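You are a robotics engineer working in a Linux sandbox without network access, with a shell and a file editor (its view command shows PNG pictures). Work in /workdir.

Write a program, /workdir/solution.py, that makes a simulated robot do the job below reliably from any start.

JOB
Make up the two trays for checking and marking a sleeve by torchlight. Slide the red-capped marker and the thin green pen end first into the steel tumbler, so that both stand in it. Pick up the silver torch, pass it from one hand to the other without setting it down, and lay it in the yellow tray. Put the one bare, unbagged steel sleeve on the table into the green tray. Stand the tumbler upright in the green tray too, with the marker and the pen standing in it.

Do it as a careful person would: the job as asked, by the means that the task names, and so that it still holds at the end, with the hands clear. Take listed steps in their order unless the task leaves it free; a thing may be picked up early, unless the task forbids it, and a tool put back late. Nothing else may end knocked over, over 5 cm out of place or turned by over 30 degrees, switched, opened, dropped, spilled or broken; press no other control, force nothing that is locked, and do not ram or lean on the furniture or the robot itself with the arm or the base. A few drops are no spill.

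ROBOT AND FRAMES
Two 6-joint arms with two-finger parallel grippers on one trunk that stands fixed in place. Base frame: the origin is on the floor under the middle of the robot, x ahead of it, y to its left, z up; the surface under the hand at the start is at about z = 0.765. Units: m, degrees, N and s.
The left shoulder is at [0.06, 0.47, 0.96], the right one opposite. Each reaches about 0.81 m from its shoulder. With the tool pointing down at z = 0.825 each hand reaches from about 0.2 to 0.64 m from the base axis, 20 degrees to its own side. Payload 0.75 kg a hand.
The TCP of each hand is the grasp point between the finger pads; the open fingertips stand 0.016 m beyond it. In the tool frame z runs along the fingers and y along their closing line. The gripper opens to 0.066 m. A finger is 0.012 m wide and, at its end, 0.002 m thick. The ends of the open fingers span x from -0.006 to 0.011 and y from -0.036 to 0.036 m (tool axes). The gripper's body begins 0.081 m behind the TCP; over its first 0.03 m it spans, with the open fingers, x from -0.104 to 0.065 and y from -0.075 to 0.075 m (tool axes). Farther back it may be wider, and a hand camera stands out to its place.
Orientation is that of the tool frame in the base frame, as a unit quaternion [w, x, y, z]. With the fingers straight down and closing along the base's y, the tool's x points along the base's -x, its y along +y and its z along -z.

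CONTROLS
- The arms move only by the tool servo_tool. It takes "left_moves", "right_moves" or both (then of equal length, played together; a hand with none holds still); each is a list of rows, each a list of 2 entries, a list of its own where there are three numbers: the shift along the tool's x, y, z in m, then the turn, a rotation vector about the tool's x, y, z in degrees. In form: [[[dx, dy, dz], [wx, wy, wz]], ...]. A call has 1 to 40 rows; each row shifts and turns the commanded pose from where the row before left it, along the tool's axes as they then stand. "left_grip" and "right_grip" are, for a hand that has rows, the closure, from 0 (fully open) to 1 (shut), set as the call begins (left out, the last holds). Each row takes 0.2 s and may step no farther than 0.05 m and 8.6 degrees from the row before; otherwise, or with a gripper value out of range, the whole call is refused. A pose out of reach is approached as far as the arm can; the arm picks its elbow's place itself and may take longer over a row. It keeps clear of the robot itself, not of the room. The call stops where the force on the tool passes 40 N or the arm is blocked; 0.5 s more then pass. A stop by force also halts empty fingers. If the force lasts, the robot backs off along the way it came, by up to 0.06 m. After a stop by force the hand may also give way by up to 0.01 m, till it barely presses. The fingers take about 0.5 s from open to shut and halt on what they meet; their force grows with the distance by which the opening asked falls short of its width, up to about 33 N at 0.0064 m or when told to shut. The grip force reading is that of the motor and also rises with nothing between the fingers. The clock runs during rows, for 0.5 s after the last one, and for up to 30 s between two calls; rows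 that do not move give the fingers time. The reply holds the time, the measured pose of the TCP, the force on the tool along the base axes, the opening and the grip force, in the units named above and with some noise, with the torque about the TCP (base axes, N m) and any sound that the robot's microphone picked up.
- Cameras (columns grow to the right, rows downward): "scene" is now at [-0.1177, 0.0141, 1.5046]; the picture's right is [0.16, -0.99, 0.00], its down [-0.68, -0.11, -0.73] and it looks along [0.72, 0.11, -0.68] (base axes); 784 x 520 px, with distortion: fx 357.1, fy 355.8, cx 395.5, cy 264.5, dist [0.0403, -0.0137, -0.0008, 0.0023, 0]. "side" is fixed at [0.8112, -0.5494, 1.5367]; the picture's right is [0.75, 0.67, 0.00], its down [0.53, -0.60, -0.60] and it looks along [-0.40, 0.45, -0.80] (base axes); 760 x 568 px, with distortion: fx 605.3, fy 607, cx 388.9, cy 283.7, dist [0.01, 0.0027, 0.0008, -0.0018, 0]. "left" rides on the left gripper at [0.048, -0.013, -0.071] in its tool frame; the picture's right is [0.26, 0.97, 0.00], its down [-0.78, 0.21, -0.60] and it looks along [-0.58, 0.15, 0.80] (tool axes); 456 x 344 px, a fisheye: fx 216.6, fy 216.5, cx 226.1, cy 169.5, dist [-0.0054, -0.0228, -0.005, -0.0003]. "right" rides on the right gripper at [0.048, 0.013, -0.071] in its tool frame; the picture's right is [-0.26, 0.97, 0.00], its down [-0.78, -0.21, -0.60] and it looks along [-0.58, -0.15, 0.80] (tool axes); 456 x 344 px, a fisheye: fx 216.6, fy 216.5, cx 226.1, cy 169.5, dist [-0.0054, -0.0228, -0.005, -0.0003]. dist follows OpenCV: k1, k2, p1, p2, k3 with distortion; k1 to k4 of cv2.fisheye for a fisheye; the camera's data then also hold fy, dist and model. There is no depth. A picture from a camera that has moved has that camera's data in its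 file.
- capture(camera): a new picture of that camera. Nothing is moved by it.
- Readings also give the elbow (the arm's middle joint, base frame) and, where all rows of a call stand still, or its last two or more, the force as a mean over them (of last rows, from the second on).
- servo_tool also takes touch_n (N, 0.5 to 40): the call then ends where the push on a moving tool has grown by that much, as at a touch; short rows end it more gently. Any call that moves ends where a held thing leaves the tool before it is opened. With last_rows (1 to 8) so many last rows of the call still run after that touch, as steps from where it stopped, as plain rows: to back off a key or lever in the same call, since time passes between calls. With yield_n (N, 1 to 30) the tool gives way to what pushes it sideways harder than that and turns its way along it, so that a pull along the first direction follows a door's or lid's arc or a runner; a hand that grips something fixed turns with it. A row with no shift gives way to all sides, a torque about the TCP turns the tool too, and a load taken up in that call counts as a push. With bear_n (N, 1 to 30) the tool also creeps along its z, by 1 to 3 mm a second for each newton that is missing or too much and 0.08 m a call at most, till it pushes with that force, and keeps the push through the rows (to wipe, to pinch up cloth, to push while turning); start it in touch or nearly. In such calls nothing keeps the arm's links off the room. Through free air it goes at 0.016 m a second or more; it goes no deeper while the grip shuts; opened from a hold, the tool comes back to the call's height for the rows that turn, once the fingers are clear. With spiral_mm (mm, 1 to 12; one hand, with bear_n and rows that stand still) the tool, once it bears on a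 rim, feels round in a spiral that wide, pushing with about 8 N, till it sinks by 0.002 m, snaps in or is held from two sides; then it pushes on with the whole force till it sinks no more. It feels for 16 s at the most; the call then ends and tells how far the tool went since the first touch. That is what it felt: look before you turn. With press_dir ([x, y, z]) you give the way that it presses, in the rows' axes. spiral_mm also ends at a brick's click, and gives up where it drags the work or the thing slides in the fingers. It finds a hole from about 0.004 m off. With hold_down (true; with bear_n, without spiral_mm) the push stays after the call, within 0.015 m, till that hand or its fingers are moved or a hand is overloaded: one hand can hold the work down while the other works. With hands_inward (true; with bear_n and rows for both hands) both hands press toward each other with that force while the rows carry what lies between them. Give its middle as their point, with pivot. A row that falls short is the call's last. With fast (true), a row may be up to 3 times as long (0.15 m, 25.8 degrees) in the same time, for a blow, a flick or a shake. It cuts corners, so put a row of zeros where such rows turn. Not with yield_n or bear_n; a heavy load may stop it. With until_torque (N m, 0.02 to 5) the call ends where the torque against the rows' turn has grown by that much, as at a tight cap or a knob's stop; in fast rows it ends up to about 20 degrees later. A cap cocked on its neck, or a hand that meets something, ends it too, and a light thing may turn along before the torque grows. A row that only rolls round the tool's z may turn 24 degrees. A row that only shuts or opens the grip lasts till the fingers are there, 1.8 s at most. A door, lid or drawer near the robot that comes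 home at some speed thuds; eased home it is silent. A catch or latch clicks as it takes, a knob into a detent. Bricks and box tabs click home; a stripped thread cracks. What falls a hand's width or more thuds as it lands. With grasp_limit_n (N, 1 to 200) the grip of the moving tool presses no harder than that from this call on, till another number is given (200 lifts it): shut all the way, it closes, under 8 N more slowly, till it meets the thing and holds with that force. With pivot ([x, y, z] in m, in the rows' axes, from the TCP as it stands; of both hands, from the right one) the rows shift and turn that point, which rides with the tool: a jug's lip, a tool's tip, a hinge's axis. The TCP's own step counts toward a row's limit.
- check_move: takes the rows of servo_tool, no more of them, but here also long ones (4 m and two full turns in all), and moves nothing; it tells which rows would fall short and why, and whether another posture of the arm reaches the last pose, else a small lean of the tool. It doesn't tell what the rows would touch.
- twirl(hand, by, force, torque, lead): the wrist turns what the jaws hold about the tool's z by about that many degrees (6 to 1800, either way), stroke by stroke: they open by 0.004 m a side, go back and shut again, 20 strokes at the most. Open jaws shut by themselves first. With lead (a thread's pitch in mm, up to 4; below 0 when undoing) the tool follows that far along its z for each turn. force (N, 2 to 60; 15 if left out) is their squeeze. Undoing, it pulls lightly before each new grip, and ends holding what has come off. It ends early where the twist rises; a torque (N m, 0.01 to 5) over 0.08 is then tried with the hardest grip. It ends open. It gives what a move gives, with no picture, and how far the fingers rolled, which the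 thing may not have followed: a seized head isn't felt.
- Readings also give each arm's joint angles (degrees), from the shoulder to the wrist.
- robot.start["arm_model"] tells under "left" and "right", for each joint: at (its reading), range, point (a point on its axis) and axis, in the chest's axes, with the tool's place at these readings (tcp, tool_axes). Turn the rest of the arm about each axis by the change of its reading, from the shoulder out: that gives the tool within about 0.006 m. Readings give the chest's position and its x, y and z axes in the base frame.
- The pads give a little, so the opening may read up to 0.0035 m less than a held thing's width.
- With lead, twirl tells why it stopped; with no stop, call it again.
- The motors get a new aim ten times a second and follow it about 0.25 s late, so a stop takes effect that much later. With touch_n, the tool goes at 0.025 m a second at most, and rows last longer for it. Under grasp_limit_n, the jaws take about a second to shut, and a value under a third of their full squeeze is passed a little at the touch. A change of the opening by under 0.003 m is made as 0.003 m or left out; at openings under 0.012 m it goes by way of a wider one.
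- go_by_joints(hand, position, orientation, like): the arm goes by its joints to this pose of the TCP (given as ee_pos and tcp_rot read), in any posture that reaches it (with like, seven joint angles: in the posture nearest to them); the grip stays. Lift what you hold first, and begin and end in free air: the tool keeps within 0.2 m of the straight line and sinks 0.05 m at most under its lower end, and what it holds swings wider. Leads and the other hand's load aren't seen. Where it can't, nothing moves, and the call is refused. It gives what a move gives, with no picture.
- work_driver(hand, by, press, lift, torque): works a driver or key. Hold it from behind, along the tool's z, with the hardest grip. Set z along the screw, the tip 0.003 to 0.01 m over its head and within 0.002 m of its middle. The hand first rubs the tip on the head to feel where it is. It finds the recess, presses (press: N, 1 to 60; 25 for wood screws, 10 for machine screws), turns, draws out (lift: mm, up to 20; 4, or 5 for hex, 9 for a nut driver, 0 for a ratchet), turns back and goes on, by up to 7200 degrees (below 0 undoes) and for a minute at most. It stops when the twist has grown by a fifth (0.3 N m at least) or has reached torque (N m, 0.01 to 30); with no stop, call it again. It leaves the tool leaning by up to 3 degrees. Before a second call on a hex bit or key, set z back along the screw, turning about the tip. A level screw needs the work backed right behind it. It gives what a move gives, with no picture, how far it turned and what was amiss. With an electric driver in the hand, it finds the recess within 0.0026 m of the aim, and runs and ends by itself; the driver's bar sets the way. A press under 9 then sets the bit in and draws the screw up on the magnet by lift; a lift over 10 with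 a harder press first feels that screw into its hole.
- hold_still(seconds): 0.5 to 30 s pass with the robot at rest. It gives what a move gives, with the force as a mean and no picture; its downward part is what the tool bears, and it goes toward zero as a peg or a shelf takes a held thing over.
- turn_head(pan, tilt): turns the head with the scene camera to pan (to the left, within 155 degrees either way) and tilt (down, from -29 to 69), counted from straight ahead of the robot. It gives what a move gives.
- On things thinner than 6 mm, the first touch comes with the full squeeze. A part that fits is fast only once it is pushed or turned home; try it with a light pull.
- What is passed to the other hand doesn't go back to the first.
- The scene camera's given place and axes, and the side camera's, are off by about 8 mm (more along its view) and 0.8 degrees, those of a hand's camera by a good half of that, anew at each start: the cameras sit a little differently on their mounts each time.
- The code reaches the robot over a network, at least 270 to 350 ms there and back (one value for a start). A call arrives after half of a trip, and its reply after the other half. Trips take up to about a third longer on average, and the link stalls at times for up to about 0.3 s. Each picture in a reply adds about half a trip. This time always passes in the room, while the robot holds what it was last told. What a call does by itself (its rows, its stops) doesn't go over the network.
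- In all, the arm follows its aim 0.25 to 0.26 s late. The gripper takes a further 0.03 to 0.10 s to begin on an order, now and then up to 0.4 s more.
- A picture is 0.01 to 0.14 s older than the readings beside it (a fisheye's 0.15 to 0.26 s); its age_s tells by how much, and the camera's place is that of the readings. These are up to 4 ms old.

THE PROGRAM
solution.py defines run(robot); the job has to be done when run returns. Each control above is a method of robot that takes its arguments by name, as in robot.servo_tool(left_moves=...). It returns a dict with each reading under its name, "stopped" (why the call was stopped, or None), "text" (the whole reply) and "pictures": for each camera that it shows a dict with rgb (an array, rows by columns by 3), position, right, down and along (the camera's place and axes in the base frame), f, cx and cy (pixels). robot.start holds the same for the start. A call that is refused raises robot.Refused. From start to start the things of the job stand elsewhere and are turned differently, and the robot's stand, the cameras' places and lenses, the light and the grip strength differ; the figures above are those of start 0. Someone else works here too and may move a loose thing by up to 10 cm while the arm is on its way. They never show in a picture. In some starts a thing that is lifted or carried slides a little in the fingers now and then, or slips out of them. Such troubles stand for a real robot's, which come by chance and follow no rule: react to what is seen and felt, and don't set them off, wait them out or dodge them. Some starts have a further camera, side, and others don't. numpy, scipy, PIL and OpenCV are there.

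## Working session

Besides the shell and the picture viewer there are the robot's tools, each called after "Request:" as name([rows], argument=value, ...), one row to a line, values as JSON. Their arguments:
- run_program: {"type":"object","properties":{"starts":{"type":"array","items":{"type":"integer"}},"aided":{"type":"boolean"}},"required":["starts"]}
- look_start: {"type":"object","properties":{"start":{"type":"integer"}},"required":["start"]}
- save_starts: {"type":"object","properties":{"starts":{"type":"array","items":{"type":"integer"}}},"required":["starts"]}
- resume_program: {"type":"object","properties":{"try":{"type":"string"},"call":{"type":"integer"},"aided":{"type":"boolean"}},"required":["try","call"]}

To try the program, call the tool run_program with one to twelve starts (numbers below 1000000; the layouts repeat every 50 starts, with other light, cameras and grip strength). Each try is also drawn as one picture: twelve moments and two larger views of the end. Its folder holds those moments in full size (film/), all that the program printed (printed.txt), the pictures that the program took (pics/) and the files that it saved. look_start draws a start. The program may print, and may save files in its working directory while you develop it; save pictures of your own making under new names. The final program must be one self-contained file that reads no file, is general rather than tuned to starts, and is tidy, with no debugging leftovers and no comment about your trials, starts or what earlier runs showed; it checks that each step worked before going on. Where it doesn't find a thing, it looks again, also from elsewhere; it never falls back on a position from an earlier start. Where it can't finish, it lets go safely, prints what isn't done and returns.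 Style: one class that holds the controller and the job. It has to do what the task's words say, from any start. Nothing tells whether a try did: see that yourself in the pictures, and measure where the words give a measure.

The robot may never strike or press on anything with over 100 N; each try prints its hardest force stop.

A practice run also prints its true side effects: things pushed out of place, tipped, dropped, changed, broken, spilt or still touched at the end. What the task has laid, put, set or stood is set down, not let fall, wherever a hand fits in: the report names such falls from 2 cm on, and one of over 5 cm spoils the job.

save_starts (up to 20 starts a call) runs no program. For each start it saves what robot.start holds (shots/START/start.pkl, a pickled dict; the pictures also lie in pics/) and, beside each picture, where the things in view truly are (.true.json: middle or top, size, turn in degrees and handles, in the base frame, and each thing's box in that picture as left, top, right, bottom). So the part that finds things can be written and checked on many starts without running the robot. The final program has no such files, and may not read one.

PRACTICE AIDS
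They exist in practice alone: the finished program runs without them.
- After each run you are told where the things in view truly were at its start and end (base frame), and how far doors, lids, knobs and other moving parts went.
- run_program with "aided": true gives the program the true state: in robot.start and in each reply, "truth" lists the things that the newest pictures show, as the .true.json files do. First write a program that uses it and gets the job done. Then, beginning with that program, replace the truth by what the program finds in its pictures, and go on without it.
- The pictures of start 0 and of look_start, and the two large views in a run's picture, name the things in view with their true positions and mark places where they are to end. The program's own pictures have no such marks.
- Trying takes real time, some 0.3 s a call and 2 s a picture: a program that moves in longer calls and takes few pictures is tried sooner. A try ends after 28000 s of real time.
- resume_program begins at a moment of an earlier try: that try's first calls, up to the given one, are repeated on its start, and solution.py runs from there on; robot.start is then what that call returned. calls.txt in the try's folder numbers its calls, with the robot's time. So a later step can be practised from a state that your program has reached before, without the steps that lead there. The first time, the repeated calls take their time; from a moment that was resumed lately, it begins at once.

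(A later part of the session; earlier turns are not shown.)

```bash
cd /workdir && sed -n 331,660p src/e_job.py
```

```text
    def share(self, view, name):
        at = self.pose_of(name)
        if view.camera in HANDS and np.linalg.norm(at[:3, 3] - view.pose[:3, 3]) > 0.42:
            return 0
        return agreement(view, self.form(name), at[None])[1][0]

    def is_gone(self, hand, name):
        """Whether a thing of which the hand's camera should see a fair part is missing from its place."""
        view = self.take_view(hand)
        self.uncover(view, name)
        return self.share(view, name) > 0.25 and not self.sight(view, name, least=0.25)

    def inspect(self, hand, name, near, *also):
        """Look at a thing from a pose that differs from near no more than a good view needs, and
        from a second one if it or the things also wanted do not show. Gives the names of what is seen."""
        lens, load, steps = self.robot.start["pictures"][hand], self.load(hand), np.arange(-3, 4) * 0.04
        pitches = (-20, -10, 0, 10, 20) if load == "tumbler" else (-20, 0, 20, 40)
        x, y, z, pitch = grid(steps, steps, steps[1:-1], DEG * np.array(pitches))
        poses = shifted(near, vec(x, y, z)) @ pose(0 * UP, about_y(pitch))
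        blank = Record(lens=lens, pose=self.mount[hand], free=lens_mask(lens))
        for side in (-1, 1):
            hide(blank, finger_points(side, self.opening(hand)), 8)
        if load:
            hide(blank, carry(self.held[load].pose, self.skin(load)), 8)
        points = carry(inverse(poses @ self.mount[hand]) @ self.pose_of(name), self.skin(name))
        hidden = 1 - sample(blank.free, pixels(lens, points)).mean(1)
        far = np.maximum(np.linalg.norm(points.mean(1), axis=1) - 0.27, 0)
        arm = joint_cost(self.angles(hand, poses))
        costs = 8 * np.sqrt(x * x + y * y + z * z) + 1.2 * abs(pitch) + 10 * far + 0.3 * arm + IMPOSSIBLE * (arm > IMPOSSIBLE)
        costs += 2 * hidden + 10 * np.maximum(hidden - 0.4, 0) + 15 * np.maximum(z, 0) if load and name in TRAYS else 6 * hidden
        seen = set()
        for _ in range(2):
            best, _ = cheapest(costs, lambda some: self.passing_cost(hand, poses[some]), 40)
            if best is None or {name, *also} <= seen:
                break
            self.travel(hand, poses[best])
            seen |= self.look(hand, name, *also)
            costs += 4 * (np.linalg.norm((poses - poses[best])[:, :3, 3], axis=1) < 0.09)
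        return seen

    def overlook(self, name):
        """Look down on the place of a thing with the nearer hand. Gives the names of what is seen."""
        place = self.pose_of(name)[:3, 3]
        hand = "left" if place[1] > 0 else "right"
        x, y, _ = place - SHOULDER[hand]
        axes = about_z(np.arctan2(y, x))
        self.park(other(hand))
        near = pose(SHOULDER[hand] + axes @ (min(np.hypot(x, y) - 0.06, 0.46), 0, 0), axes @ DOWN)
        return self.inspect(hand, "tumbler" if name in self.standing else name, near, name)

    def look_round(self, names, pan, tilt):
        """Look with the head, past the parked hands. Gives the names of what is seen."""
        for hand in HANDS:
            self.park(hand)
        if np.abs(np.subtract(self.reading["head pan, tilt"], (pan, tilt))).max() > 1:
            self.reading = self.robot.turn_head(pan=pan, tilt=tilt)
            self.cov[self.part["scene"], self.part["scene"]] += (HEAD_ERROR / 2) ** 2
        return self.look("scene", *names)

    def locate(self, *names):
        """See where these things are: with the head; with a hand where they were; then all over
        the table with the head and the hands. Gives the set of those that are not found.
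        While the tumbler lies tipped, pens are not sought: they may be in it."""
        lost = set(names) - self.look_round(names, *HEAD_VIEWS[0])
        lost -= {*PENS} if self.tipped else set()
        for name in self.known():
            if name in lost:
                lost -= self.overlook(name)
        self.resting -= lost
        for pan, tilt in HEAD_VIEWS:
            if lost:
                lost -= self.look_round(lost, pan, tilt)
        for hand, swing in itertools.product(HANDS, (55, 25, -5)):
            if lost:
                self.park(other(hand))
                axes = about_z(swing * DEG * (1 if hand == "right" else -1))
                self.travel(hand, pose(SHOULDER[hand] + axes @ (0.38, 0, 0.05), axes @ DOWN))
                lost -= self.look(hand, *lost)
        return lost

    # -------------------------------------------------------------- moving

    def room(self, hand, points, skip):
        """The least distance from each set of points to the other hand and to the things not skipped."""
        room = np.full(points.shape[:-1], 0.05)
        low, high = points.reshape(-1, 3).min(0) - 0.16, points.reshape(-1, 3).max(0) + 0.16
        for name in self.known():
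            at = self.pose_of(name)
            if name not in skip and not (name in self.standing and "tumbler" in skip) \
                    and (low < at[:3, 3]).all() and (at[:3, 3] < high).all():
                room = np.minimum(room, distance(name, at, points) + 0.004 * (name in self.standing))
        partner = self.tool(other(hand))
        if (low - 0.1 < partner[:3, 3]).all() and (partner[:3, 3] < high + 0.1).all():
            tree = cKDTree(carry(partner, hand_points(self.opening(other(hand)))))
            room = np.minimum(room, tree.query(points, distance_upper_bound=0.06)[0] - 0.005)
        return room.min(-1)

    def hand_room(self, hand, poses, gap, skip=()):
        """The room around the hand at these poses; its fingertips may touch the table."""
        local = hand_points(gap)
        points = carry(poses, local)
        height = points[..., 2] - TABLE + np.maximum(0.013 - 0.6 * (TIP_Z - local[..., 2]), 0)
        platform = np.maximum(points[..., 0] - PLATFORM_X, points[..., 2] - PLATFORM_Z)
        room = np.minimum(self.room(hand, points, skip), np.minimum(height, platform).min(-1))
        for pen in self.standing if "tumbler" in {*self.known()} - {*skip} else ():
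            ends = carry(inverse(poses) @ self.pose_of(pen), axial(-0.07, 0.07, 8))[..., None, :]
            outside = np.maximum(HAND_BOXES[:, 0] - ends, ends - HAND_BOXES[:, 1]).max(-1)
            room = np.minimum(room, outside.min((-1, -2)) - 0.004)
        return room

    def passing_cost(self, hand, poses):
        """The cost of bringing the hand, as it is and with its load, through these poses.
        Wherever pens might lean out of the tumbler is better avoided too."""
        name, points = self.load(hand), carry(poses, hand_points(self.opening(hand)))
        room = self.hand_room(hand, poses, self.opening(hand), [name])
        if name:
            load = carry(poses @ self.held[name].pose, self.skin(name))
            room = np.minimum.reduce([room, self.room(hand, load, [name]), load[..., 2].min(-1) - TABLE])
            points = np.concatenate([points, load], -2)
        cost = pinch_cost(room, 0.03)
        if self.standing and "tumbler" in self.resting:
            x, y, z = np.moveaxis(points - self.pose_of("tumbler")[:3, 3], -1, 0)
            cost = cost + 2 * np.clip(1 - np.maximum(np.hypot(x, y) - 0.052, z - 0.14).min(-1) / 0.015, 0, 1)
        return cost

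    def reach_cost(self, hand, stations, load=None):
        """The cost for the arm of passing each row of tool poses in turn. The sleeve is heavy for a stretched arm."""
        angles = self.angles(hand, stations)
        burden = (load == "sleeve") * np.clip((64 - angles[..., 2] / DEG) / 3, 0, 4) ** 2
        return (joint_cost(angles) + burden).max(-1) + 2 * (np.diff(angles, axis=-2)[..., 3:] ** 2).sum((-1, -2))

    def command(self, hand, aims, gap=None):
        """Send the rows that lead the commanded pose through these joint angles."""
        rows = np.stack(row_steps(forward(hand, aims)), 1).round(6).tolist()
        grip = {} if gap is None else {f"{hand}_grip": float(np.clip(1 - gap / WIDEST, 0, 1))}
        for first in range(0, len(rows), 40):
            try:
                self.reading = self.robot.servo_tool(**{f"{hand}_moves": rows[first:first + 40]}, **grip)
            except self.robot.Refused as refusal:
                raise Setback(f"a move of the {hand} hand was refused: {refusal}") from refusal
            if self.reading["stopped"]:
                self.lag[hand] = (LAG_RISING + LAG_FALLING) / 2
                if "left the tool" in self.reading["stopped"]:
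                    self.note_dropped(hand)
                raise Setback(f"the {hand} hand was {self.reading['stopped']}")

    def set_grip(self, hand, gap):
        self.command(hand, np.tile(self.posture(hand), (2, 1)), gap)

    def follow(self, hand, via, pace, gap=None):
        """Move through these joint angles, easing in and out, by pace metres a row at most.
        Each joint's command leads it by its lag. Gives the last command."""
        path = between(np.vstack([self.posture(hand), via]), np.linspace(0, 1, 300))
        aims = [path[0] - self.lag[hand]]
        for angles, step in zip(path[1:], np.diff(path, axis=0)):
            settled = np.where(step > 0, LAG_RISING, LAG_FALLING)
            self.lag[hand] = settled + (self.lag[hand] - settled) * np.exp(-abs(step) / (0.06 * DEG))
            aims.append(angles - self.lag[hand])
        shifts, turns = row_steps(forward(hand, np.array(aims)))
        rows = np.maximum(np.linalg.norm(shifts, axis=1) / pace, np.linalg.norm(turns, axis=1) / 7.5)
        marks = np.r_[0, np.cumsum(rows)]
        eased = marks[-1] * (1 - np.cos(np.linspace(0, np.pi, int(marks[-1] * np.pi / 2) + 3))) / 2
        self.command(hand, between(np.array(aims), eased, marks), gap)
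        return aims[-1]

    def slide(self, hand, goal, pace=0.015, gap=None):
        """Move the tool to a pose along a straight line."""
        start = self.tool(hand)
        twist = np.r_[goal[:3, 3] - start[:3, 3], turn_of(goal[:3, :3] @ start[:3, :3].T)]
        via = self.angles(hand, twisted(start, np.linspace(0, 1, 11)[:, None] * twist))
        if np.abs(np.diff(via, axis=0)).max() > 25 * DEG:
            raise Setback(f"the {hand} wrist cannot follow the line")
        return self.follow(hand, via[1:], pace, gap)

    def press(self, hand, goal, way, beyond, pace):
        """Slide to a pose and that far beyond it along the way, then take the push off again.
        Gives how far short of the pose the tool has stayed."""
        aimed = self.slide(hand, shifted(goal, beyond * way), pace)
        short = (goal - self.tool(hand))[:3, 3] @ way
        if short + beyond > 0.003:
            self.command(hand, np.linspace(aimed, self.posture(hand) - self.lag[hand], 4))
        return short

    def travel(self, hand, goal, gap=None):
        """Move the tool to a pose through free air, rising no higher than it takes to keep clear."""
        ends = np.stack([self.tool(hand), goal])
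        upward = UP + 0.3 * unit((SHOULDER[hand] - ends[:, :3, 3]) * (1, 1, 0))
        routes = []
        for top in (0, 0.86, 0.89, 0.92, 0.95, 0.98, 1.02, 1.06):
            raised = shifted(ends, np.maximum(top - ends[:, 2, 3], 0)[:, None] * upward)
            via = self.angles(hand, np.stack([ends[0], *raised, ends[1]]))
            path = between(via, np.r_[np.linspace(0, 1, 6), np.linspace(1, 2, 30), np.linspace(2, 3, 6)] / 3)
            poses = self.reached(hand, path)
            steps = np.linalg.norm(np.diff(poses[:, :3, 3], axis=0), axis=1) + 0.03 * abs(np.diff(path, axis=0)).max(1)
            cost = steps @ (1 + 4 * self.passing_cost(hand, poses[1:])) + 0.03 * joint_cost(via).sum()
            routes.append((cost, top, via))
        self.follow(hand, min(routes)[2][1:], 0.03 if self.load(hand) else 0.04, gap)

    def park(self, hand):
        if not self.is_parked(hand):
            self.travel(hand, PARKED[hand])
        if not self.load(hand) and self.opening(hand) < WIDEST - 0.004:
            self.set_grip(hand, WIDEST)

    def is_parked(self, hand):
        return alike(self.tool(hand), PARKED[hand], 0.05, 30 * DEG)

    def draw_in(self, hand):
        """Park from the start, before the table is known: in towards the shoulder first, then round."""
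        start, parked = self.posture(hand), joints(hand, PARKED[hand])
        self.follow(hand, [np.r_[start[0], parked[1:5], start[5]], parked], 0.04, WIDEST)

    # ------------------------------------------------------------ planning

    def targets_in_tumbler(self, name):
        """Poses in which a pen may be let go in the tumbler. It goes in where there is most room;
        the first leans outwards enough to sink against the rim, and so leaves room for the second."""
        tumbler = self.pose_of("tumbler")
        entries = np.vstack([0 * UP, *(radius * circle(16) for radius in (0.007, 0.014, 0.020))])
        ways = 0.4 * entries + 0.15 * UP
        paths = carry(tumbler, 0.75 * entries[:, None] + np.linspace(0.33, 1, 12)[:, None] * ways[:, None])
        rooms = [distance(thing, self.pose_of(thing), paths).min(1) for thing in ("tumbler", *self.standing)]
        best = np.min(rooms, 0).argmax()
        leans = (4, 9, 14) if self.standing else (9, 12, 16)
        towards, lean, end = grid(np.arange(24) * 15 * DEG, DEG * np.array(leans), (-1, 1))
        foot, rise = 0.75 * entries[best], tumbler[:3, :3] @ ways[best]
        cost = 0.5 * (1 - np.cos(towards + self.state[self.part["tumbler"][2]]))
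        if not self.standing:
            foot = vec(np.cos(towards), np.sin(towards), 0) * (0.019 - 0.093 * np.tan(lean))[:, None]
            rise, cost = 0.115 * UP, cost + 10 * (lean - lean.min())
        return Record(poses=tumbler @ in_tumbler(name, foot, towards, lean, end), cost=cost, rise=rise)

    def targets_in_middle(self, name):
        """Poses on the free table that both hands reach. A tipped tumbler is stood up there; failing that,
        it is laid with its mouth towards the robot, from where it can be."""
        x, y, yaw, lying = grid(np.arange(0.38, 0.52, 0.025), np.arange(-6, 7) * 0.025, np.arange(12) * 30 * DEG,
                                np.arange(1 + self.is_tipped(name)))
        poses = np.where(lying[:, None, None], resting(self.form(name), x, y, yaw), resting(SHAPES[name], x, y, yaw))
        points = carry(poses, SHAPES[name].skin)
        cost = 25 * (np.hypot(x - SHOULDER["left"][0], abs(y) + SHOULDER["left"][1]) - 0.56)
        for thing in self.resting - {name}:
            margin = 0.11 if thing == "tumbler" else 0.05
            cost += pinch_cost(distance(thing, self.pose_of(thing), points).min(1), margin)
        cost += IMPOSSIBLE * np.array([self.tray_under(at[:3, 3]) is not None for at in poses])
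        best = np.argsort(cost + IMPOSSIBLE * lying * (np.cos(yaw) > -0.8))[:240]
        onward = self.onward_cost(name, poses[best]) if name in PENS and "tumbler" in self.resting else 8 * lying[best]
        return Record(poses=poses[best], cost=cost[best] + onward, rise=0.055 * UP)

    def targets(self, name, goal):
        """Poses in which a thing may be set down at a goal, their costs, and the way up from them."""
        form, rise = SHAPES[name], 0.055 * UP
        if goal == "tumbler":
            return self.targets_in_tumbler(name)
        if goal == MIDDLE:
            return self.targets_in_middle(name)
        if goal == ANYWHERE:
            x, y, yaw = grid(np.arange(0.38, 0.64, 0.04), np.arange(-12, 13) * 0.04, np.arange(8) * 45 * DEG)
            poses = pose(vec(x, y, 0), about_z(yaw) @ DOWN) @ self.held[name].pose
            lowest = min(carry(poses[0], form.skin)[:, 2].min(), -TIP_Z)
            return Record(poses=shifted(poses, (TABLE - lowest) * UP), cost=0 * x, rise=rise)
        if name == "torch":
            aside, yaw, roll = grid((-0.02, -0.01, 0, 0.01, 0.02), (0, np.pi), np.arange(48) * 7.5 * DEG)
            poses = resting(form, 0, aside, yaw, TRAY_FLOOR) @ pose(0 * UP, about_z(roll))
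            return Record(poses=self.pose_of(goal) @ poses, cost=15 * abs(aside), rise=rise)
        side, shift, yaw = grid((-1, 1), (0, 0.009) if name == "tumbler" else (0,), np.arange(24) * 15 * DEG)
        along, cost = side * (0.042 + shift), 150 * shift
        if name == "sleeve":
            far_end = carry(self.pose_of(goal), vec(-along, 0, 0))
            reach = np.min([np.linalg.norm((far_end - at)[:, :2], axis=1) for at in SHOULDER.values()], 0)
            cost = 20 * np.maximum(reach - 0.55, 0)
        return Record(poses=self.pose_of(goal) @ resting(form, along, 0, yaw, TRAY_FLOOR), cost=cost, rise=rise)

    def onward_cost(self, name, poses):
        """The least cost for an arm of taking a thing from each of these poses to its goal."""
        grasps, targets = GRASPS[name], self.targets(name, GOALS[name])
        ends = poses[:, None] @ grasps.poses
        stations = np.stack([backed(ends, 0.07), ends], 2)
        costs = [grasps.cost + self.reach_cost(hand, stations) + self.put_costs(hand, name, targets, grasps.poses)[0].min(1)
                 for hand in HANDS]
        return np.minimum(np.min(costs, (0, 2)), 8)

    def put_costs(self, hand, name, targets, grips):
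        """The arm's cost for each grip (rows) at each target (columns), and the tool's poses there."""
        tools = targets.poses @ grips[:, None]
        costs = np.full(tools.shape[:2], IMPOSSIBLE)
        upright = tools[..., 2, 2] < (-0.7 if name == "torch" else 0)
        ends = tools[upright]
        stations = np.stack([shifted(ends, targets.rise), ends, backed(ends, 0.07)], 1)
        costs[upright] = self.reach_cost(hand, stations, name)
        return costs + targets.cost, tools

    def plan_put(self, hand, name, goal, grips, gaps, grip_costs):
        """The best way to set a thing down with one of these grips, or None."""
        targets = self.targets(name, goal)
        costs, tools = self.put_costs(hand, name, targets, grips)
        costs += grip_costs[:, None] + self.detour(hand, tools) * (self.load(hand) == name)

        def crowding(some):
            grip, target = np.unravel_index(some, costs.shape)
            ends, rises = tools[grip, target], np.outer((0, 0.2, 0.5, 1), targets.rise)
            stations = np.stack([shifted(ends, rises[1]), ends, backed(ends, 0.02), backed(ends, 0.05)], 1)
            load = carry(shifted(targets.poses[target][:, None], rises), SHAPES[name].skin)
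            return (pinch_cost(self.hand_room(hand, stations, gaps[grip][:, None], [name]).min(1), 0.012)
                    + pinch_cost(self.room(hand, load, [name]).min(1) + 0.002, 0.012))

        best, cost = cheapest(costs.ravel(), crowding)
        if best is None:
            return None
        grip, target = np.unravel_index(best, costs.shape)
        return Record(hand=hand, cost=cost, grip=grip, end=tools[grip, target], rise=targets.rise)

    def detour(self, hand, poses):
        """A small cost for being far from the arm's present posture, so that plans stay put."""
        return 0.25 * np.abs(self.angles(hand, poses) - self.posture(hand)).sum(-1)

    def plan_pick(self, hand, name, goal):
        """The best grasp of a thing from which the hand can also set it down at the goal, or None."""
        grasps = TAKE_OVER if name in self.held else RIGHTING if self.is_tipped(name) else GRASPS[name]
        grips = grasps.poses
        if name in self.held:
            facing = inverse(self.held[name].pose)[:2, 2]
            grips = pose(0 * UP, about_z(np.arctan2(facing[1], facing[0]))) @ grips
        ends = self.pose_of(name) @ grips
        stations = np.stack([backed(ends, by) for by in (0.07, 0.05, 0.03, 0.012, 0)] + [shifted(ends, 0.05 * UP)], 1)
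        costs = grasps.cost + self.reach_cost(hand, stations, name) + self.detour(hand, ends)
        for place in self.blocked[name]:
            costs += 3 * (np.linalg.norm(grips[:, :3, 3] - place, axis=1) < 0.025)
        for pen, at in self.standing.items() if name == "tumbler" else ():
            between_pads = carry(grips, FINGER_CORNERS * (1, 0, 1))
            costs += pinch_cost(np.maximum(distance(pen, at, between_pads).min(1), 0), 0.022)
```

```bash
cd /workdir && sed -n 661,960p src/e_job.py; cat src/z_dev.py
```

```text
        some = np.flatnonzero(costs < IMPOSSIBLE)
        if len(some):
            costs[some] += pinch_cost(self.hand_room(hand, stations[some, :-1], grasps.gap[some, None]).min(1), 0.012)
        some = np.argsort(costs)[:min(120, (costs < IMPOSSIBLE).sum())]
        if not len(some):
            return None
        put = self.plan_put(hand, name, goal, grips[some], grasps.gap[some], costs[some]) \
            if goal != OTHER_HAND else Record(grip=0, cost=costs[some[0]])
        if put is None:
            return None
        best = some[put.grip]
        return Record(hand=hand, name=name, goal=goal, cost=put.cost, end=ends[best], grip=grips[best],
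                      gap=grasps.gap[best], grasps=grasps)

    def plan_carry(self, name, goal, hands):
        """The best pick by any of these hands, or None."""
        plans = [self.plan_pick(hand, name, goal) for hand in hands]
        return min(filter(None, plans), key=lambda plan: plan.cost, default=None)

    def plan_step(self, name):
        """The next pick for a thing: straight to its goal, or, if that is awkward, first to where
        both hands reach it. For a pen that lies there already, the tumbler is brought nearer. None if there is none."""
        goal, hands, carriers = GOALS[name], HANDS, HANDS
        if name == "torch" and self.torch_taker:
            hands = carriers = [self.torch_taker]
        elif name == "torch":
            goal, hands = OTHER_HAND, ["left" if self.pose_of(name)[1, 3] > self.pose_of(goal)[1, 3] else "right"]
        direct = None if self.is_tipped(name) else self.plan_carry(name, goal, hands)
        if direct and (direct.cost < AWKWARD or name in self.relayed):
            return direct
        if name in PENS and name in self.relayed and "tumbler" not in self.relayed:
            name = "tumbler"
        plan = self.plan_carry(name, MIDDLE, carriers)
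        return direct if direct and (plan is None or plan.cost > direct.cost) else plan

    def plan_pass(self, giver):
        """The tool's pose in which the giver best offers the torch: low, level and in the clear."""
        taker, hold = other(giver), self.held["torch"]
        facing = inverse(hold.pose)[:2, 2]
        own_roll = pose(0 * UP, about_z(np.arctan2(facing[1], facing[0])))
        x, y, z, yaw, back, roll = grid((0.36, 0.40, 0.44, 0.48), np.arange(-3, 4) * 0.04, (0.84, 0.88, 0.92, 0.97),
                                        DEG * np.array([-25, 0, 25]), (0, np.pi), DEG * np.array([-65, -50, 50, 65]))
        poses = pose(vec(x, y, z), about_z(yaw + back) @ about_y(np.pi / 2) @ about_z(roll))
        offers = poses @ inverse(own_roll) @ inverse(hold.pose)
        costs = 12 * (z - 0.84) + self.reach_cost(giver, np.stack([offers, backed(offers, 0.07)], 1))
        some = np.flatnonzero(costs < IMPOSSIBLE)
        takes = poses[some, None] @ TAKE_OVER.poses
        later = self.put_costs(taker, "torch", self.targets("torch", GOALS["torch"]), TAKE_OVER.poses)[0].min(1)
        taking = self.reach_cost(taker, np.stack([backed(takes, 0.07), takes], 2)) + TAKE_OVER.cost + later
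        taking[takes[..., 2, 2] > -0.2] = IMPOSSIBLE
        takes = takes[np.arange(len(some)), taking.argmin(1)]

        def crowding(few):
            stations = np.stack([takes[few], backed(takes[few], 0.07)], 1)
            return (pinch_cost(self.hand_room(taker, stations, WIDEST, ["torch"]).min(1), 0.03)
                    + self.passing_cost(giver, offers[some[few]])
                    + pinch_cost(self.hand_room(giver, backed(offers[some[few]], 0.06), WIDEST, ["torch"]), 0.02))

        best, _ = cheapest(costs[some] + taking.min(1), crowding) if len(some) else (None, None)
        if best is None:
            raise Setback("there is no room to pass the torch")
        return offers[some[best]]

    # --------------------------------------------------------------- steps

    def approach(self, hand, name, goal):
        """Close in on a thing, looking and planning anew, till a close look leaves the grasp as planned."""
        plan = self.plan_pick(hand, name, goal)
        for stand_off in (0.15, 0.065, 0.065, 0.065, 0.065)[name in self.held:]:
            if plan and name not in self.inspect(hand, name, backed(plan.end, stand_off)):
                self.note_missed(name)
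                raise Setback(f"the {name} is not where it was")
            earlier, plan = plan, self.plan_pick(hand, name, goal)
            if plan is None:
                raise Setback(f"the {hand} hand finds no grasp of the {name}")
            if stand_off < 0.1 and alike(earlier.end, plan.end, 0.03, 25 * DEG):
                return plan
        raise Setback(f"the {hand} hand does not get settled before the {name}")

    def grasp(self, hand, name, goal):
        """Close the fingers of an empty hand on a thing that is to go to the goal."""
        plan = self.approach(hand, name, goal)
        if not alike(self.tool(hand), backed(plan.end, 0.06), 0.025, 25 * DEG):
            self.set_grip(hand, plan.gap)
            self.travel(hand, backed(plan.end, 0.07))
        self.slide(hand, backed(plan.end, 0.035), 0.02, plan.gap)
        if self.press(hand, plan.end, plan.end[:3, 2], 0.003 * (name in PENS), 0.01) > 0.008:
            self.blocked[name].append(plan.grip[:3, 3])
            raise Setback(f"the {hand} hand met something before the {name}")
        self.stir()
        self.set_grip(hand, 0)
        least, most = plan.grasps.widths
        if self.opening(hand) > most:
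            self.blocked[name].append(plan.grip[:3, 3])
        if not least <= self.opening(hand) <= most:
            raise Setback(f"the {hand} hand closed to {self.opening(hand):.3f} m on the {name}")
        seat = inverse(plan.grip)
        self.held[name] = Record(hand=hand, grasps=plan.grasps, seat=seat, pose=seat, gap=plan.gap, goal=goal, tries=0)
        self.resting.discard(name)
        self.checked.discard(name)

    def feels_load(self, hand):
        name = self.load(hand)
        return name and self.opening(hand) >= self.held[name].grasps.widths[0] and self.reading[f"{hand}_grasp_force"] > 5

    def check_hold(self, name):
        """Feel and look whether a thing is still in the fingers, and how it sits there."""
        hand = self.held[name].hand
        if not self.feels_load(hand):
            raise Setback(f"the {name} is no longer in the {hand} hand")
        self.look(hand)

    def lift(self, hand, height):
        """Raise the hand; a load makes the soft arm fall short at first."""
        goal = shifted(self.tool(hand), height * UP)
        for _ in range(3):
            if (goal - self.tool(hand))[2, 3] > 0.012:
                self.slide(hand, goal)

    def pick(self, plan):
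        self.grasp(plan.hand, plan.name, plan.goal)
        self.lift(plan.hand, 0.05)
        self.check_hold(plan.name)

    def pass_torch(self):
        giver = self.held["torch"].hand
        self.travel(giver, self.plan_pass(giver))
        self.check_hold("torch")
        self.grasp(other(giver), "torch", GOALS["torch"])
        self.torch_taker = other(giver)
        self.set_grip(giver, WIDEST)
        self.slide(giver, backed(self.tool(giver), 0.07))
        self.park(giver)
        self.check_hold("torch")

    def way_down(self, name, goal):
        """Poses of the tool from above the goal to where it lets go of its load. The torch only just fits
        its tray: one end goes in first and up to the wall, then the other is lowered."""
        hold = self.held[name]
        plan = self.plan_put(hold.hand, name, goal, inverse(hold.pose)[None], np.array([hold.gap]), np.zeros(1))
        if plan is None:
            raise Setback(f"the {hold.hand} hand finds no way to set the {name} down")
        if goal != "yellow tray":
            return shifted(plan.end, np.array([plan.rise, plan.rise - 0.012 * unit(plan.rise), 0 * UP]))
        torch, ways = plan.end @ hold.pose, []
        for along in np.outer((-1, 1), unit(torch[:3, 2] * (1, 1, 0))):
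            low_end = pose(torch[:3, 3] + 0.08 * along, np.eye(3))
            tilted = low_end @ pose(0 * UP, turn(14 * DEG * np.cross(UP, along))) @ inverse(low_end) @ plan.end
            shifts = np.outer((-0.012, -0.012, 0.013, 0.008), along) + np.outer((0.055, 0.013, 0.011, 0), UP)
            ways.append(shifted(np.stack([tilted, tilted, tilted, plan.end]), shifts))
        return min(ways, key=lambda way: self.reach_cost(hold.hand, way)
                   + pinch_cost(self.hand_room(hold.hand, way, hold.gap, [name]).min(), 0.012))

    def hover(self, name, goal):
        """Bring the held thing over a tray or the tumbler, looking on the way and once more from there.
        Gives the way down."""
        hand = self.held[name].hand
        way = self.way_down(name, goal)
        for looks_left in (2, 1, 0):
            expected = self.pose_of(goal)
            seen = self.inspect(hand, goal, way[0], name)
            if not {name, goal} <= seen or self.is_tipped(goal):
                raise Setback(f"the {hand} hand does not see the {name} and the {goal} as it expects")
            way, found = self.way_down(name, goal), self.pose_of(goal)
            if np.linalg.norm((found - expected)[:3, 3]) < 0.03 or not looks_left:
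                self.travel(hand, way[0])
                if not self.is_gone(hand, goal):
                    break
        return self.pose_of(goal) @ inverse(found) @ way

    def put(self, name, goal):
        """Set the held thing down at the goal; let go only when it is down and inside."""
        hand = self.held[name].hand
        if goal in SHAPES:
            way = self.hover(name, goal)
        else:
            way = self.way_down(name, goal)
            self.travel(hand, way[0])
        for station in way[1:-1]:
            self.slide(hand, station, 0.012)
        if self.press(hand, way[-1], -UP, 0.003 * (name not in PENS), 0.012) > 0.015:
            raise Setback(f"the {name} met something on its way down")
        if not self.feels_load(hand) or goal in SHAPES and not self.is_in(name, goal):
            raise Setback(f"the {name} has not come down where it should")
        self.release(name, goal)

    def release(self, name, goal):
        at, hold = self.pose_of(name), self.held.pop(name)
        self.stir()
        if goal == "tumbler":
            self.standing[name] = inverse(self.pose_of(goal)) @ at
            self.evidence[name] *= 0
        else:
            self.note_resting(name, at, 0.005)
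        if goal == MIDDLE:
            self.relayed.add(name)
        self.set_grip(hold.hand, hold.gap)
        self.slide(hold.hand, backed(self.tool(hold.hand), 0.07))

    def carry_on(self, name):
        """Bring a held thing to where it is to go; if that fails twice, set it back on the table."""
        hold = self.held[name]
        hold.tries += 1
        goal = hold.goal if hold.tries <= 2 else MIDDLE if hold.tries == 3 else ANYWHERE
        if hold.tries > 1:
            self.locate(*{goal} & {*SHAPES})
        if goal == OTHER_HAND:
            self.pass_torch()
        elif goal in SHAPES and goal not in self.resting:
            raise Setback(f"the {goal} is not found")
        else:
            self.put(name, goal)

    def advance(self, name):
        """Take the next step that brings a thing nearer to its goal, or see that it is there.
        Gives how many steps that counts for: a search in vain is not worth repeating often."""
        if self.tipped and GOALS[name] == "tumbler":
            name = "tumbler"
        if self.held:
            self.carry_on(*self.held)
        elif self.locate(name, GOALS[name]):
            return STEPS_A_THING // 2
        elif self.is_done(name):
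            self.checked.add(name)
        elif self.tipped and GOALS[name] == "tumbler":
            return 1
        elif plan := self.plan_step(name):
            self.pick(plan)
        else:
            print(f"Setback: neither hand can take the {name}.")
            if name not in self.overlook(name):
                self.note_missed(name)
            return STEPS_A_THING // 4
        return 1

    def recover(self, hand):
        """After a setback: lift what the hand still holds, or else ease the fingers and draw back."""
        name = self.load(hand)
        if self.feels_load(hand):
            lowest = carry(self.pose_of(name), SHAPES[name].skin)[:, 2].min()
            self.lift(hand, TABLE + (0.15 if name in PENS else 0.05) - lowest)
            return
        self.note_dropped(hand)
        if not self.is_parked(hand):
            self.set_grip(hand, self.opening(hand) + 0.02 * (self.reading[f"{hand}_grasp_force"] > 5))
            self.slide(hand, backed(self.tool(hand), 0.05))

    def attempt(self, step, *arguments):
        """Gives what the step gives, or None after a setback."""
        try:
            return step(*arguments)
        except Setback as setback:
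            print(f"Setback: {setback}.")
        for hand in HANDS:
            with contextlib.suppress(Setback):
                self.recover(hand)
        return None

    def undone(self):
        return [name for name in GOALS if name not in self.checked or not self.is_done(name)]

    def work(self, steps):
        """Always work at the first thing that is not seen done and has steps left; end with empty hands."""
        while names := [name for name in self.undone() if steps[name] > 0]:
            steps[names[0]] -= self.attempt(self.advance, names[0]) or 2
        for _ in range(STEPS_A_THING):
            if self.held:
                self.attempt(self.carry_on, *self.held)

    def run(self):
        for hand in HANDS:
            self.calibrate(hand)
        for hand in HANDS:
            self.attempt(self.draw_in, hand)
        self.attempt(self.locate, *SHAPES)
        steps = dict.fromkeys(GOALS, STEPS_A_THING)
        self.work(steps)
        self.checked -= self.attempt(self.locate, *SHAPES) or set()
        self.work(steps)
        undone = self.undone()
        for hand in HANDS:
            self.attempt(self.park, hand)
        for name in undone:
            print(f"Not done: the {name} is not seen in the {GOALS[name]}.")
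        if not undone:
            print("Done: both trays are made up.")


def run(robot):
    Job(robot).run()


# ================= development tail
import pickle, time, traceback
STAGE = "all"
NAMES={'marker pen':'marker','pen':'pen','torch':'torch','bare steel sleeve':'sleeve','steel tumbler':'tumbler','green bore-ok tray':'green tray','yellow sample tray':'yellow tray'}
_fit=fit; FITS=[]
def fit(view,form,at,spread,least=.5):
    f=_fit(view,form,at,spread,least); FITS.append((form,at,f)); return f
def r1(v,k=1): return np.round(np.asarray(v,float),k).tolist()
class Spy:
    def __init__(s,robot): s._r=robot; s.n=0; s.truth={}; s.start=robot.start; s.Refused=robot.Refused
    def __getattr__(s,k):
        f=getattr(s._r,k)
        def g(**kw):
            s.n+=1; r=f(**kw)
            if k=='capture': s.truth={NAMES[t['name']]:t for t in r.get('truth') or [] if t['name'] in NAMES and 'centre' in t}
            return r
        return g
class Dev(Job):
    def __init__(s,robot):
        s.out=open('log.txt','w'); s.rec=[]; s.t0=time.time(); super().__init__(Spy(robot))
    def log(s,*a): print(f'[{s.robot.n}]',*a,*([round(time.time()-s.t0),round(time.process_time()),s.reading['time_s']] if a[0]=='=====' else []),file=s.out,flush=True)
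    def rep(s,tag,hand,goal):
        t=s.tool(hand); s.log(tag,hand,r1(goal[:3,3],3),'err',r1((t-goal)[:3,3]*1000),r1(turn_of(t[:3,:3]@goal[:3,:3].T)/DEG),'q',r1(s.posture(hand)/DEG,0),'F',s.reading[hand+'_contact_force'],'w',s.opening(hand),s.reading[hand+'_grasp_force'])
    def slide(s,hand,goal,*a,**k):
        try: return super().slide(hand,goal,*a,**k)
        finally: s.rep('slide',hand,goal)
    def travel(s,hand,goal,*a,**k):
        try: super().travel(hand,goal,*a,**k)
        finally: s.rep('travel',hand,goal)
    def press(s,hand,goal,*a):
        r=super().press(hand,goal,*a); s.rep('pressed',hand,goal); return r
    def set_grip(s,hand,gap):
        super().set_grip(hand,gap); s.log('grip',hand,round(gap,3),'->',s.opening(hand),s.reading[hand+'_grasp_force'],'F',s.reading[hand+'_contact_force'])
    def plan_pick(s,hand,name,goal):
        p=super().plan_pick(hand,name,goal); s.log('plan_pick',hand,name,goal,p and (round(float(p.cost),2),'gap',float(p.gap),'z',r1(p.end[:3,2],2),'x',r1(p.end[:3,0],2))); return p
    def attempt(s,step,*a):
        def g(*a):
            try: return step(*a)
            except Setback as e: s.log('RECOVER',e); raise
        return super().attempt(g,*a)
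    def sight_standing(s,v,n):
        e=s.evidence[n].copy(); r=super().sight_standing(v,n); s.st[n]=round(float((s.evidence[n]-np.maximum(e-e.max(),-2.5)).max()),2) if (s.evidence[n]!=e).any() else 'low'; return r
    def is_gone(s,hand,name):
        del FITS[:]; r=super().is_gone(hand,name); s.log('GONE?',name,r,round(float(s.share(s.v,name)),2),[(round(float(f.score),2),round(float(f.strain),1)) for _,_,f in FITS])
        cv2.imwrite(f'o{s.robot.n:03d}_{hand}.jpg',cv2.resize(s.v.lens['rgb'][...,::-1],None,fx=2,fy=2,interpolation=cv2.INTER_CUBIC)); return r
    def take_view(s,camera):
        s.v=super().take_view(camera); return s.v
    def look(s,camera,*wanted):
        before=pickle.dumps({k:getattr(s,k) for k in('reading','state','cov','resting','held','standing','mount','last_posture','torch_taker','evidence','blocked','missed','tipped','checked','relayed') if k!='reading' or 'pictures' not in s.reading or not s.reading['pictures']})
        del FITS[:]; s.st={}; seen=super().look(camera,*wanted); v=s.v; T=s.robot.truth
        s.rec.append(dict(n=s.robot.n,camera=camera,wanted=wanted,before=before,pic={k:x for k,x in v.lens.items() if k!='rgb'},truth=T,seen=seen,tool={h:s.tool(h) for h in HANDS},at={n:s.pose_of(n) for n in s.known()},pose=v.pose))
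        e=s.state[s.part[camera]] if camera=='scene' else np.r_[(s.tool(camera)-s.read_pose(camera))[:3,3],turn_of(s.tool(camera)[:3,:3]@s.read_pose(camera)[:3,:3].T)]; s.log('LOOK',camera,wanted[:2],'d',r1(e[:3]*1000),'e',r1(e[3:]/DEG))
        im=cv2.resize(v.lens['rgb'][...,::-1],None,fx=2,fy=2,interpolation=cv2.INTER_CUBIC); m=cv2.resize(v.clear,None,fx=2,fy=2,interpolation=cv2.INTER_NEAREST)==0; im[m,0]=im[m,0]//2+50
        for n in SHAPES:
            F=[f for form,at,f in FITS if form is SHAPES[n] or form is SHAPES[n].sought or n=='tumbler' and (form is TIPPED_TUMBLER or form is TIPPED_TUMBLER.sought)]
            if not F and n not in s.standing: continue
            txt=''
            if n in s.known():
                at=s.pose_of(n); c=carry(at,np.array([[0,0,SHAPES[n].walls[[0,-1],0].mean()]]))[0]
                if n in T: txt=f"est-true {r1((c-T[n]['centre'])*1000)} tilt {T[n].get('tilt')}"
                if n in s.held: h=s.held[n].pose; txt+=f' held {r1(h[:3,3]*1000)} axis {r1(h[:3,2],3)}'
                P=marks(v,s.form(n),at)[0]; txt+=' TIPPED'*s.is_tipped(n)
                for u in pixels(v.lens,carry(inverse(v.pose)@at,P)): cv2.circle(im,tuple((((u+.5)*2-.5)*8).round().astype(int).tolist()),8,(255,0,255) if n in seen else (0,255,255),-1,cv2.LINE_AA,3)
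            s.log('    ',n,'ok' if n in seen else 'MISS',[(round(float(f.score),2),round(float(f.share),2),round(float(f.strain),1)) for f in (F if len(F)<3 else F[:1]+sorted(F[1:-1],key=lambda f:-f.score)[:2]+F[-1:])],s.st.get(n,''),txt)
        cv2.imwrite(f'o{s.robot.n:03d}_{camera}.jpg',im)
        return seen
    def advance(s,name):
        if name!=getattr(s,'now',0): s.log('=====',name); s.now=name
        return super().advance(name)
def run(robot):
    j=Dev(robot)
    try: j.run()
    except SystemExit: pass
    except Exception: j.log(traceback.format_exc()); print(traceback.format_exc()[-700:])
    pickle.dump(j.rec,open('rec.pkl','wb')); j.log('time',j.reading['time_s'],time.time()-j.t0)
```

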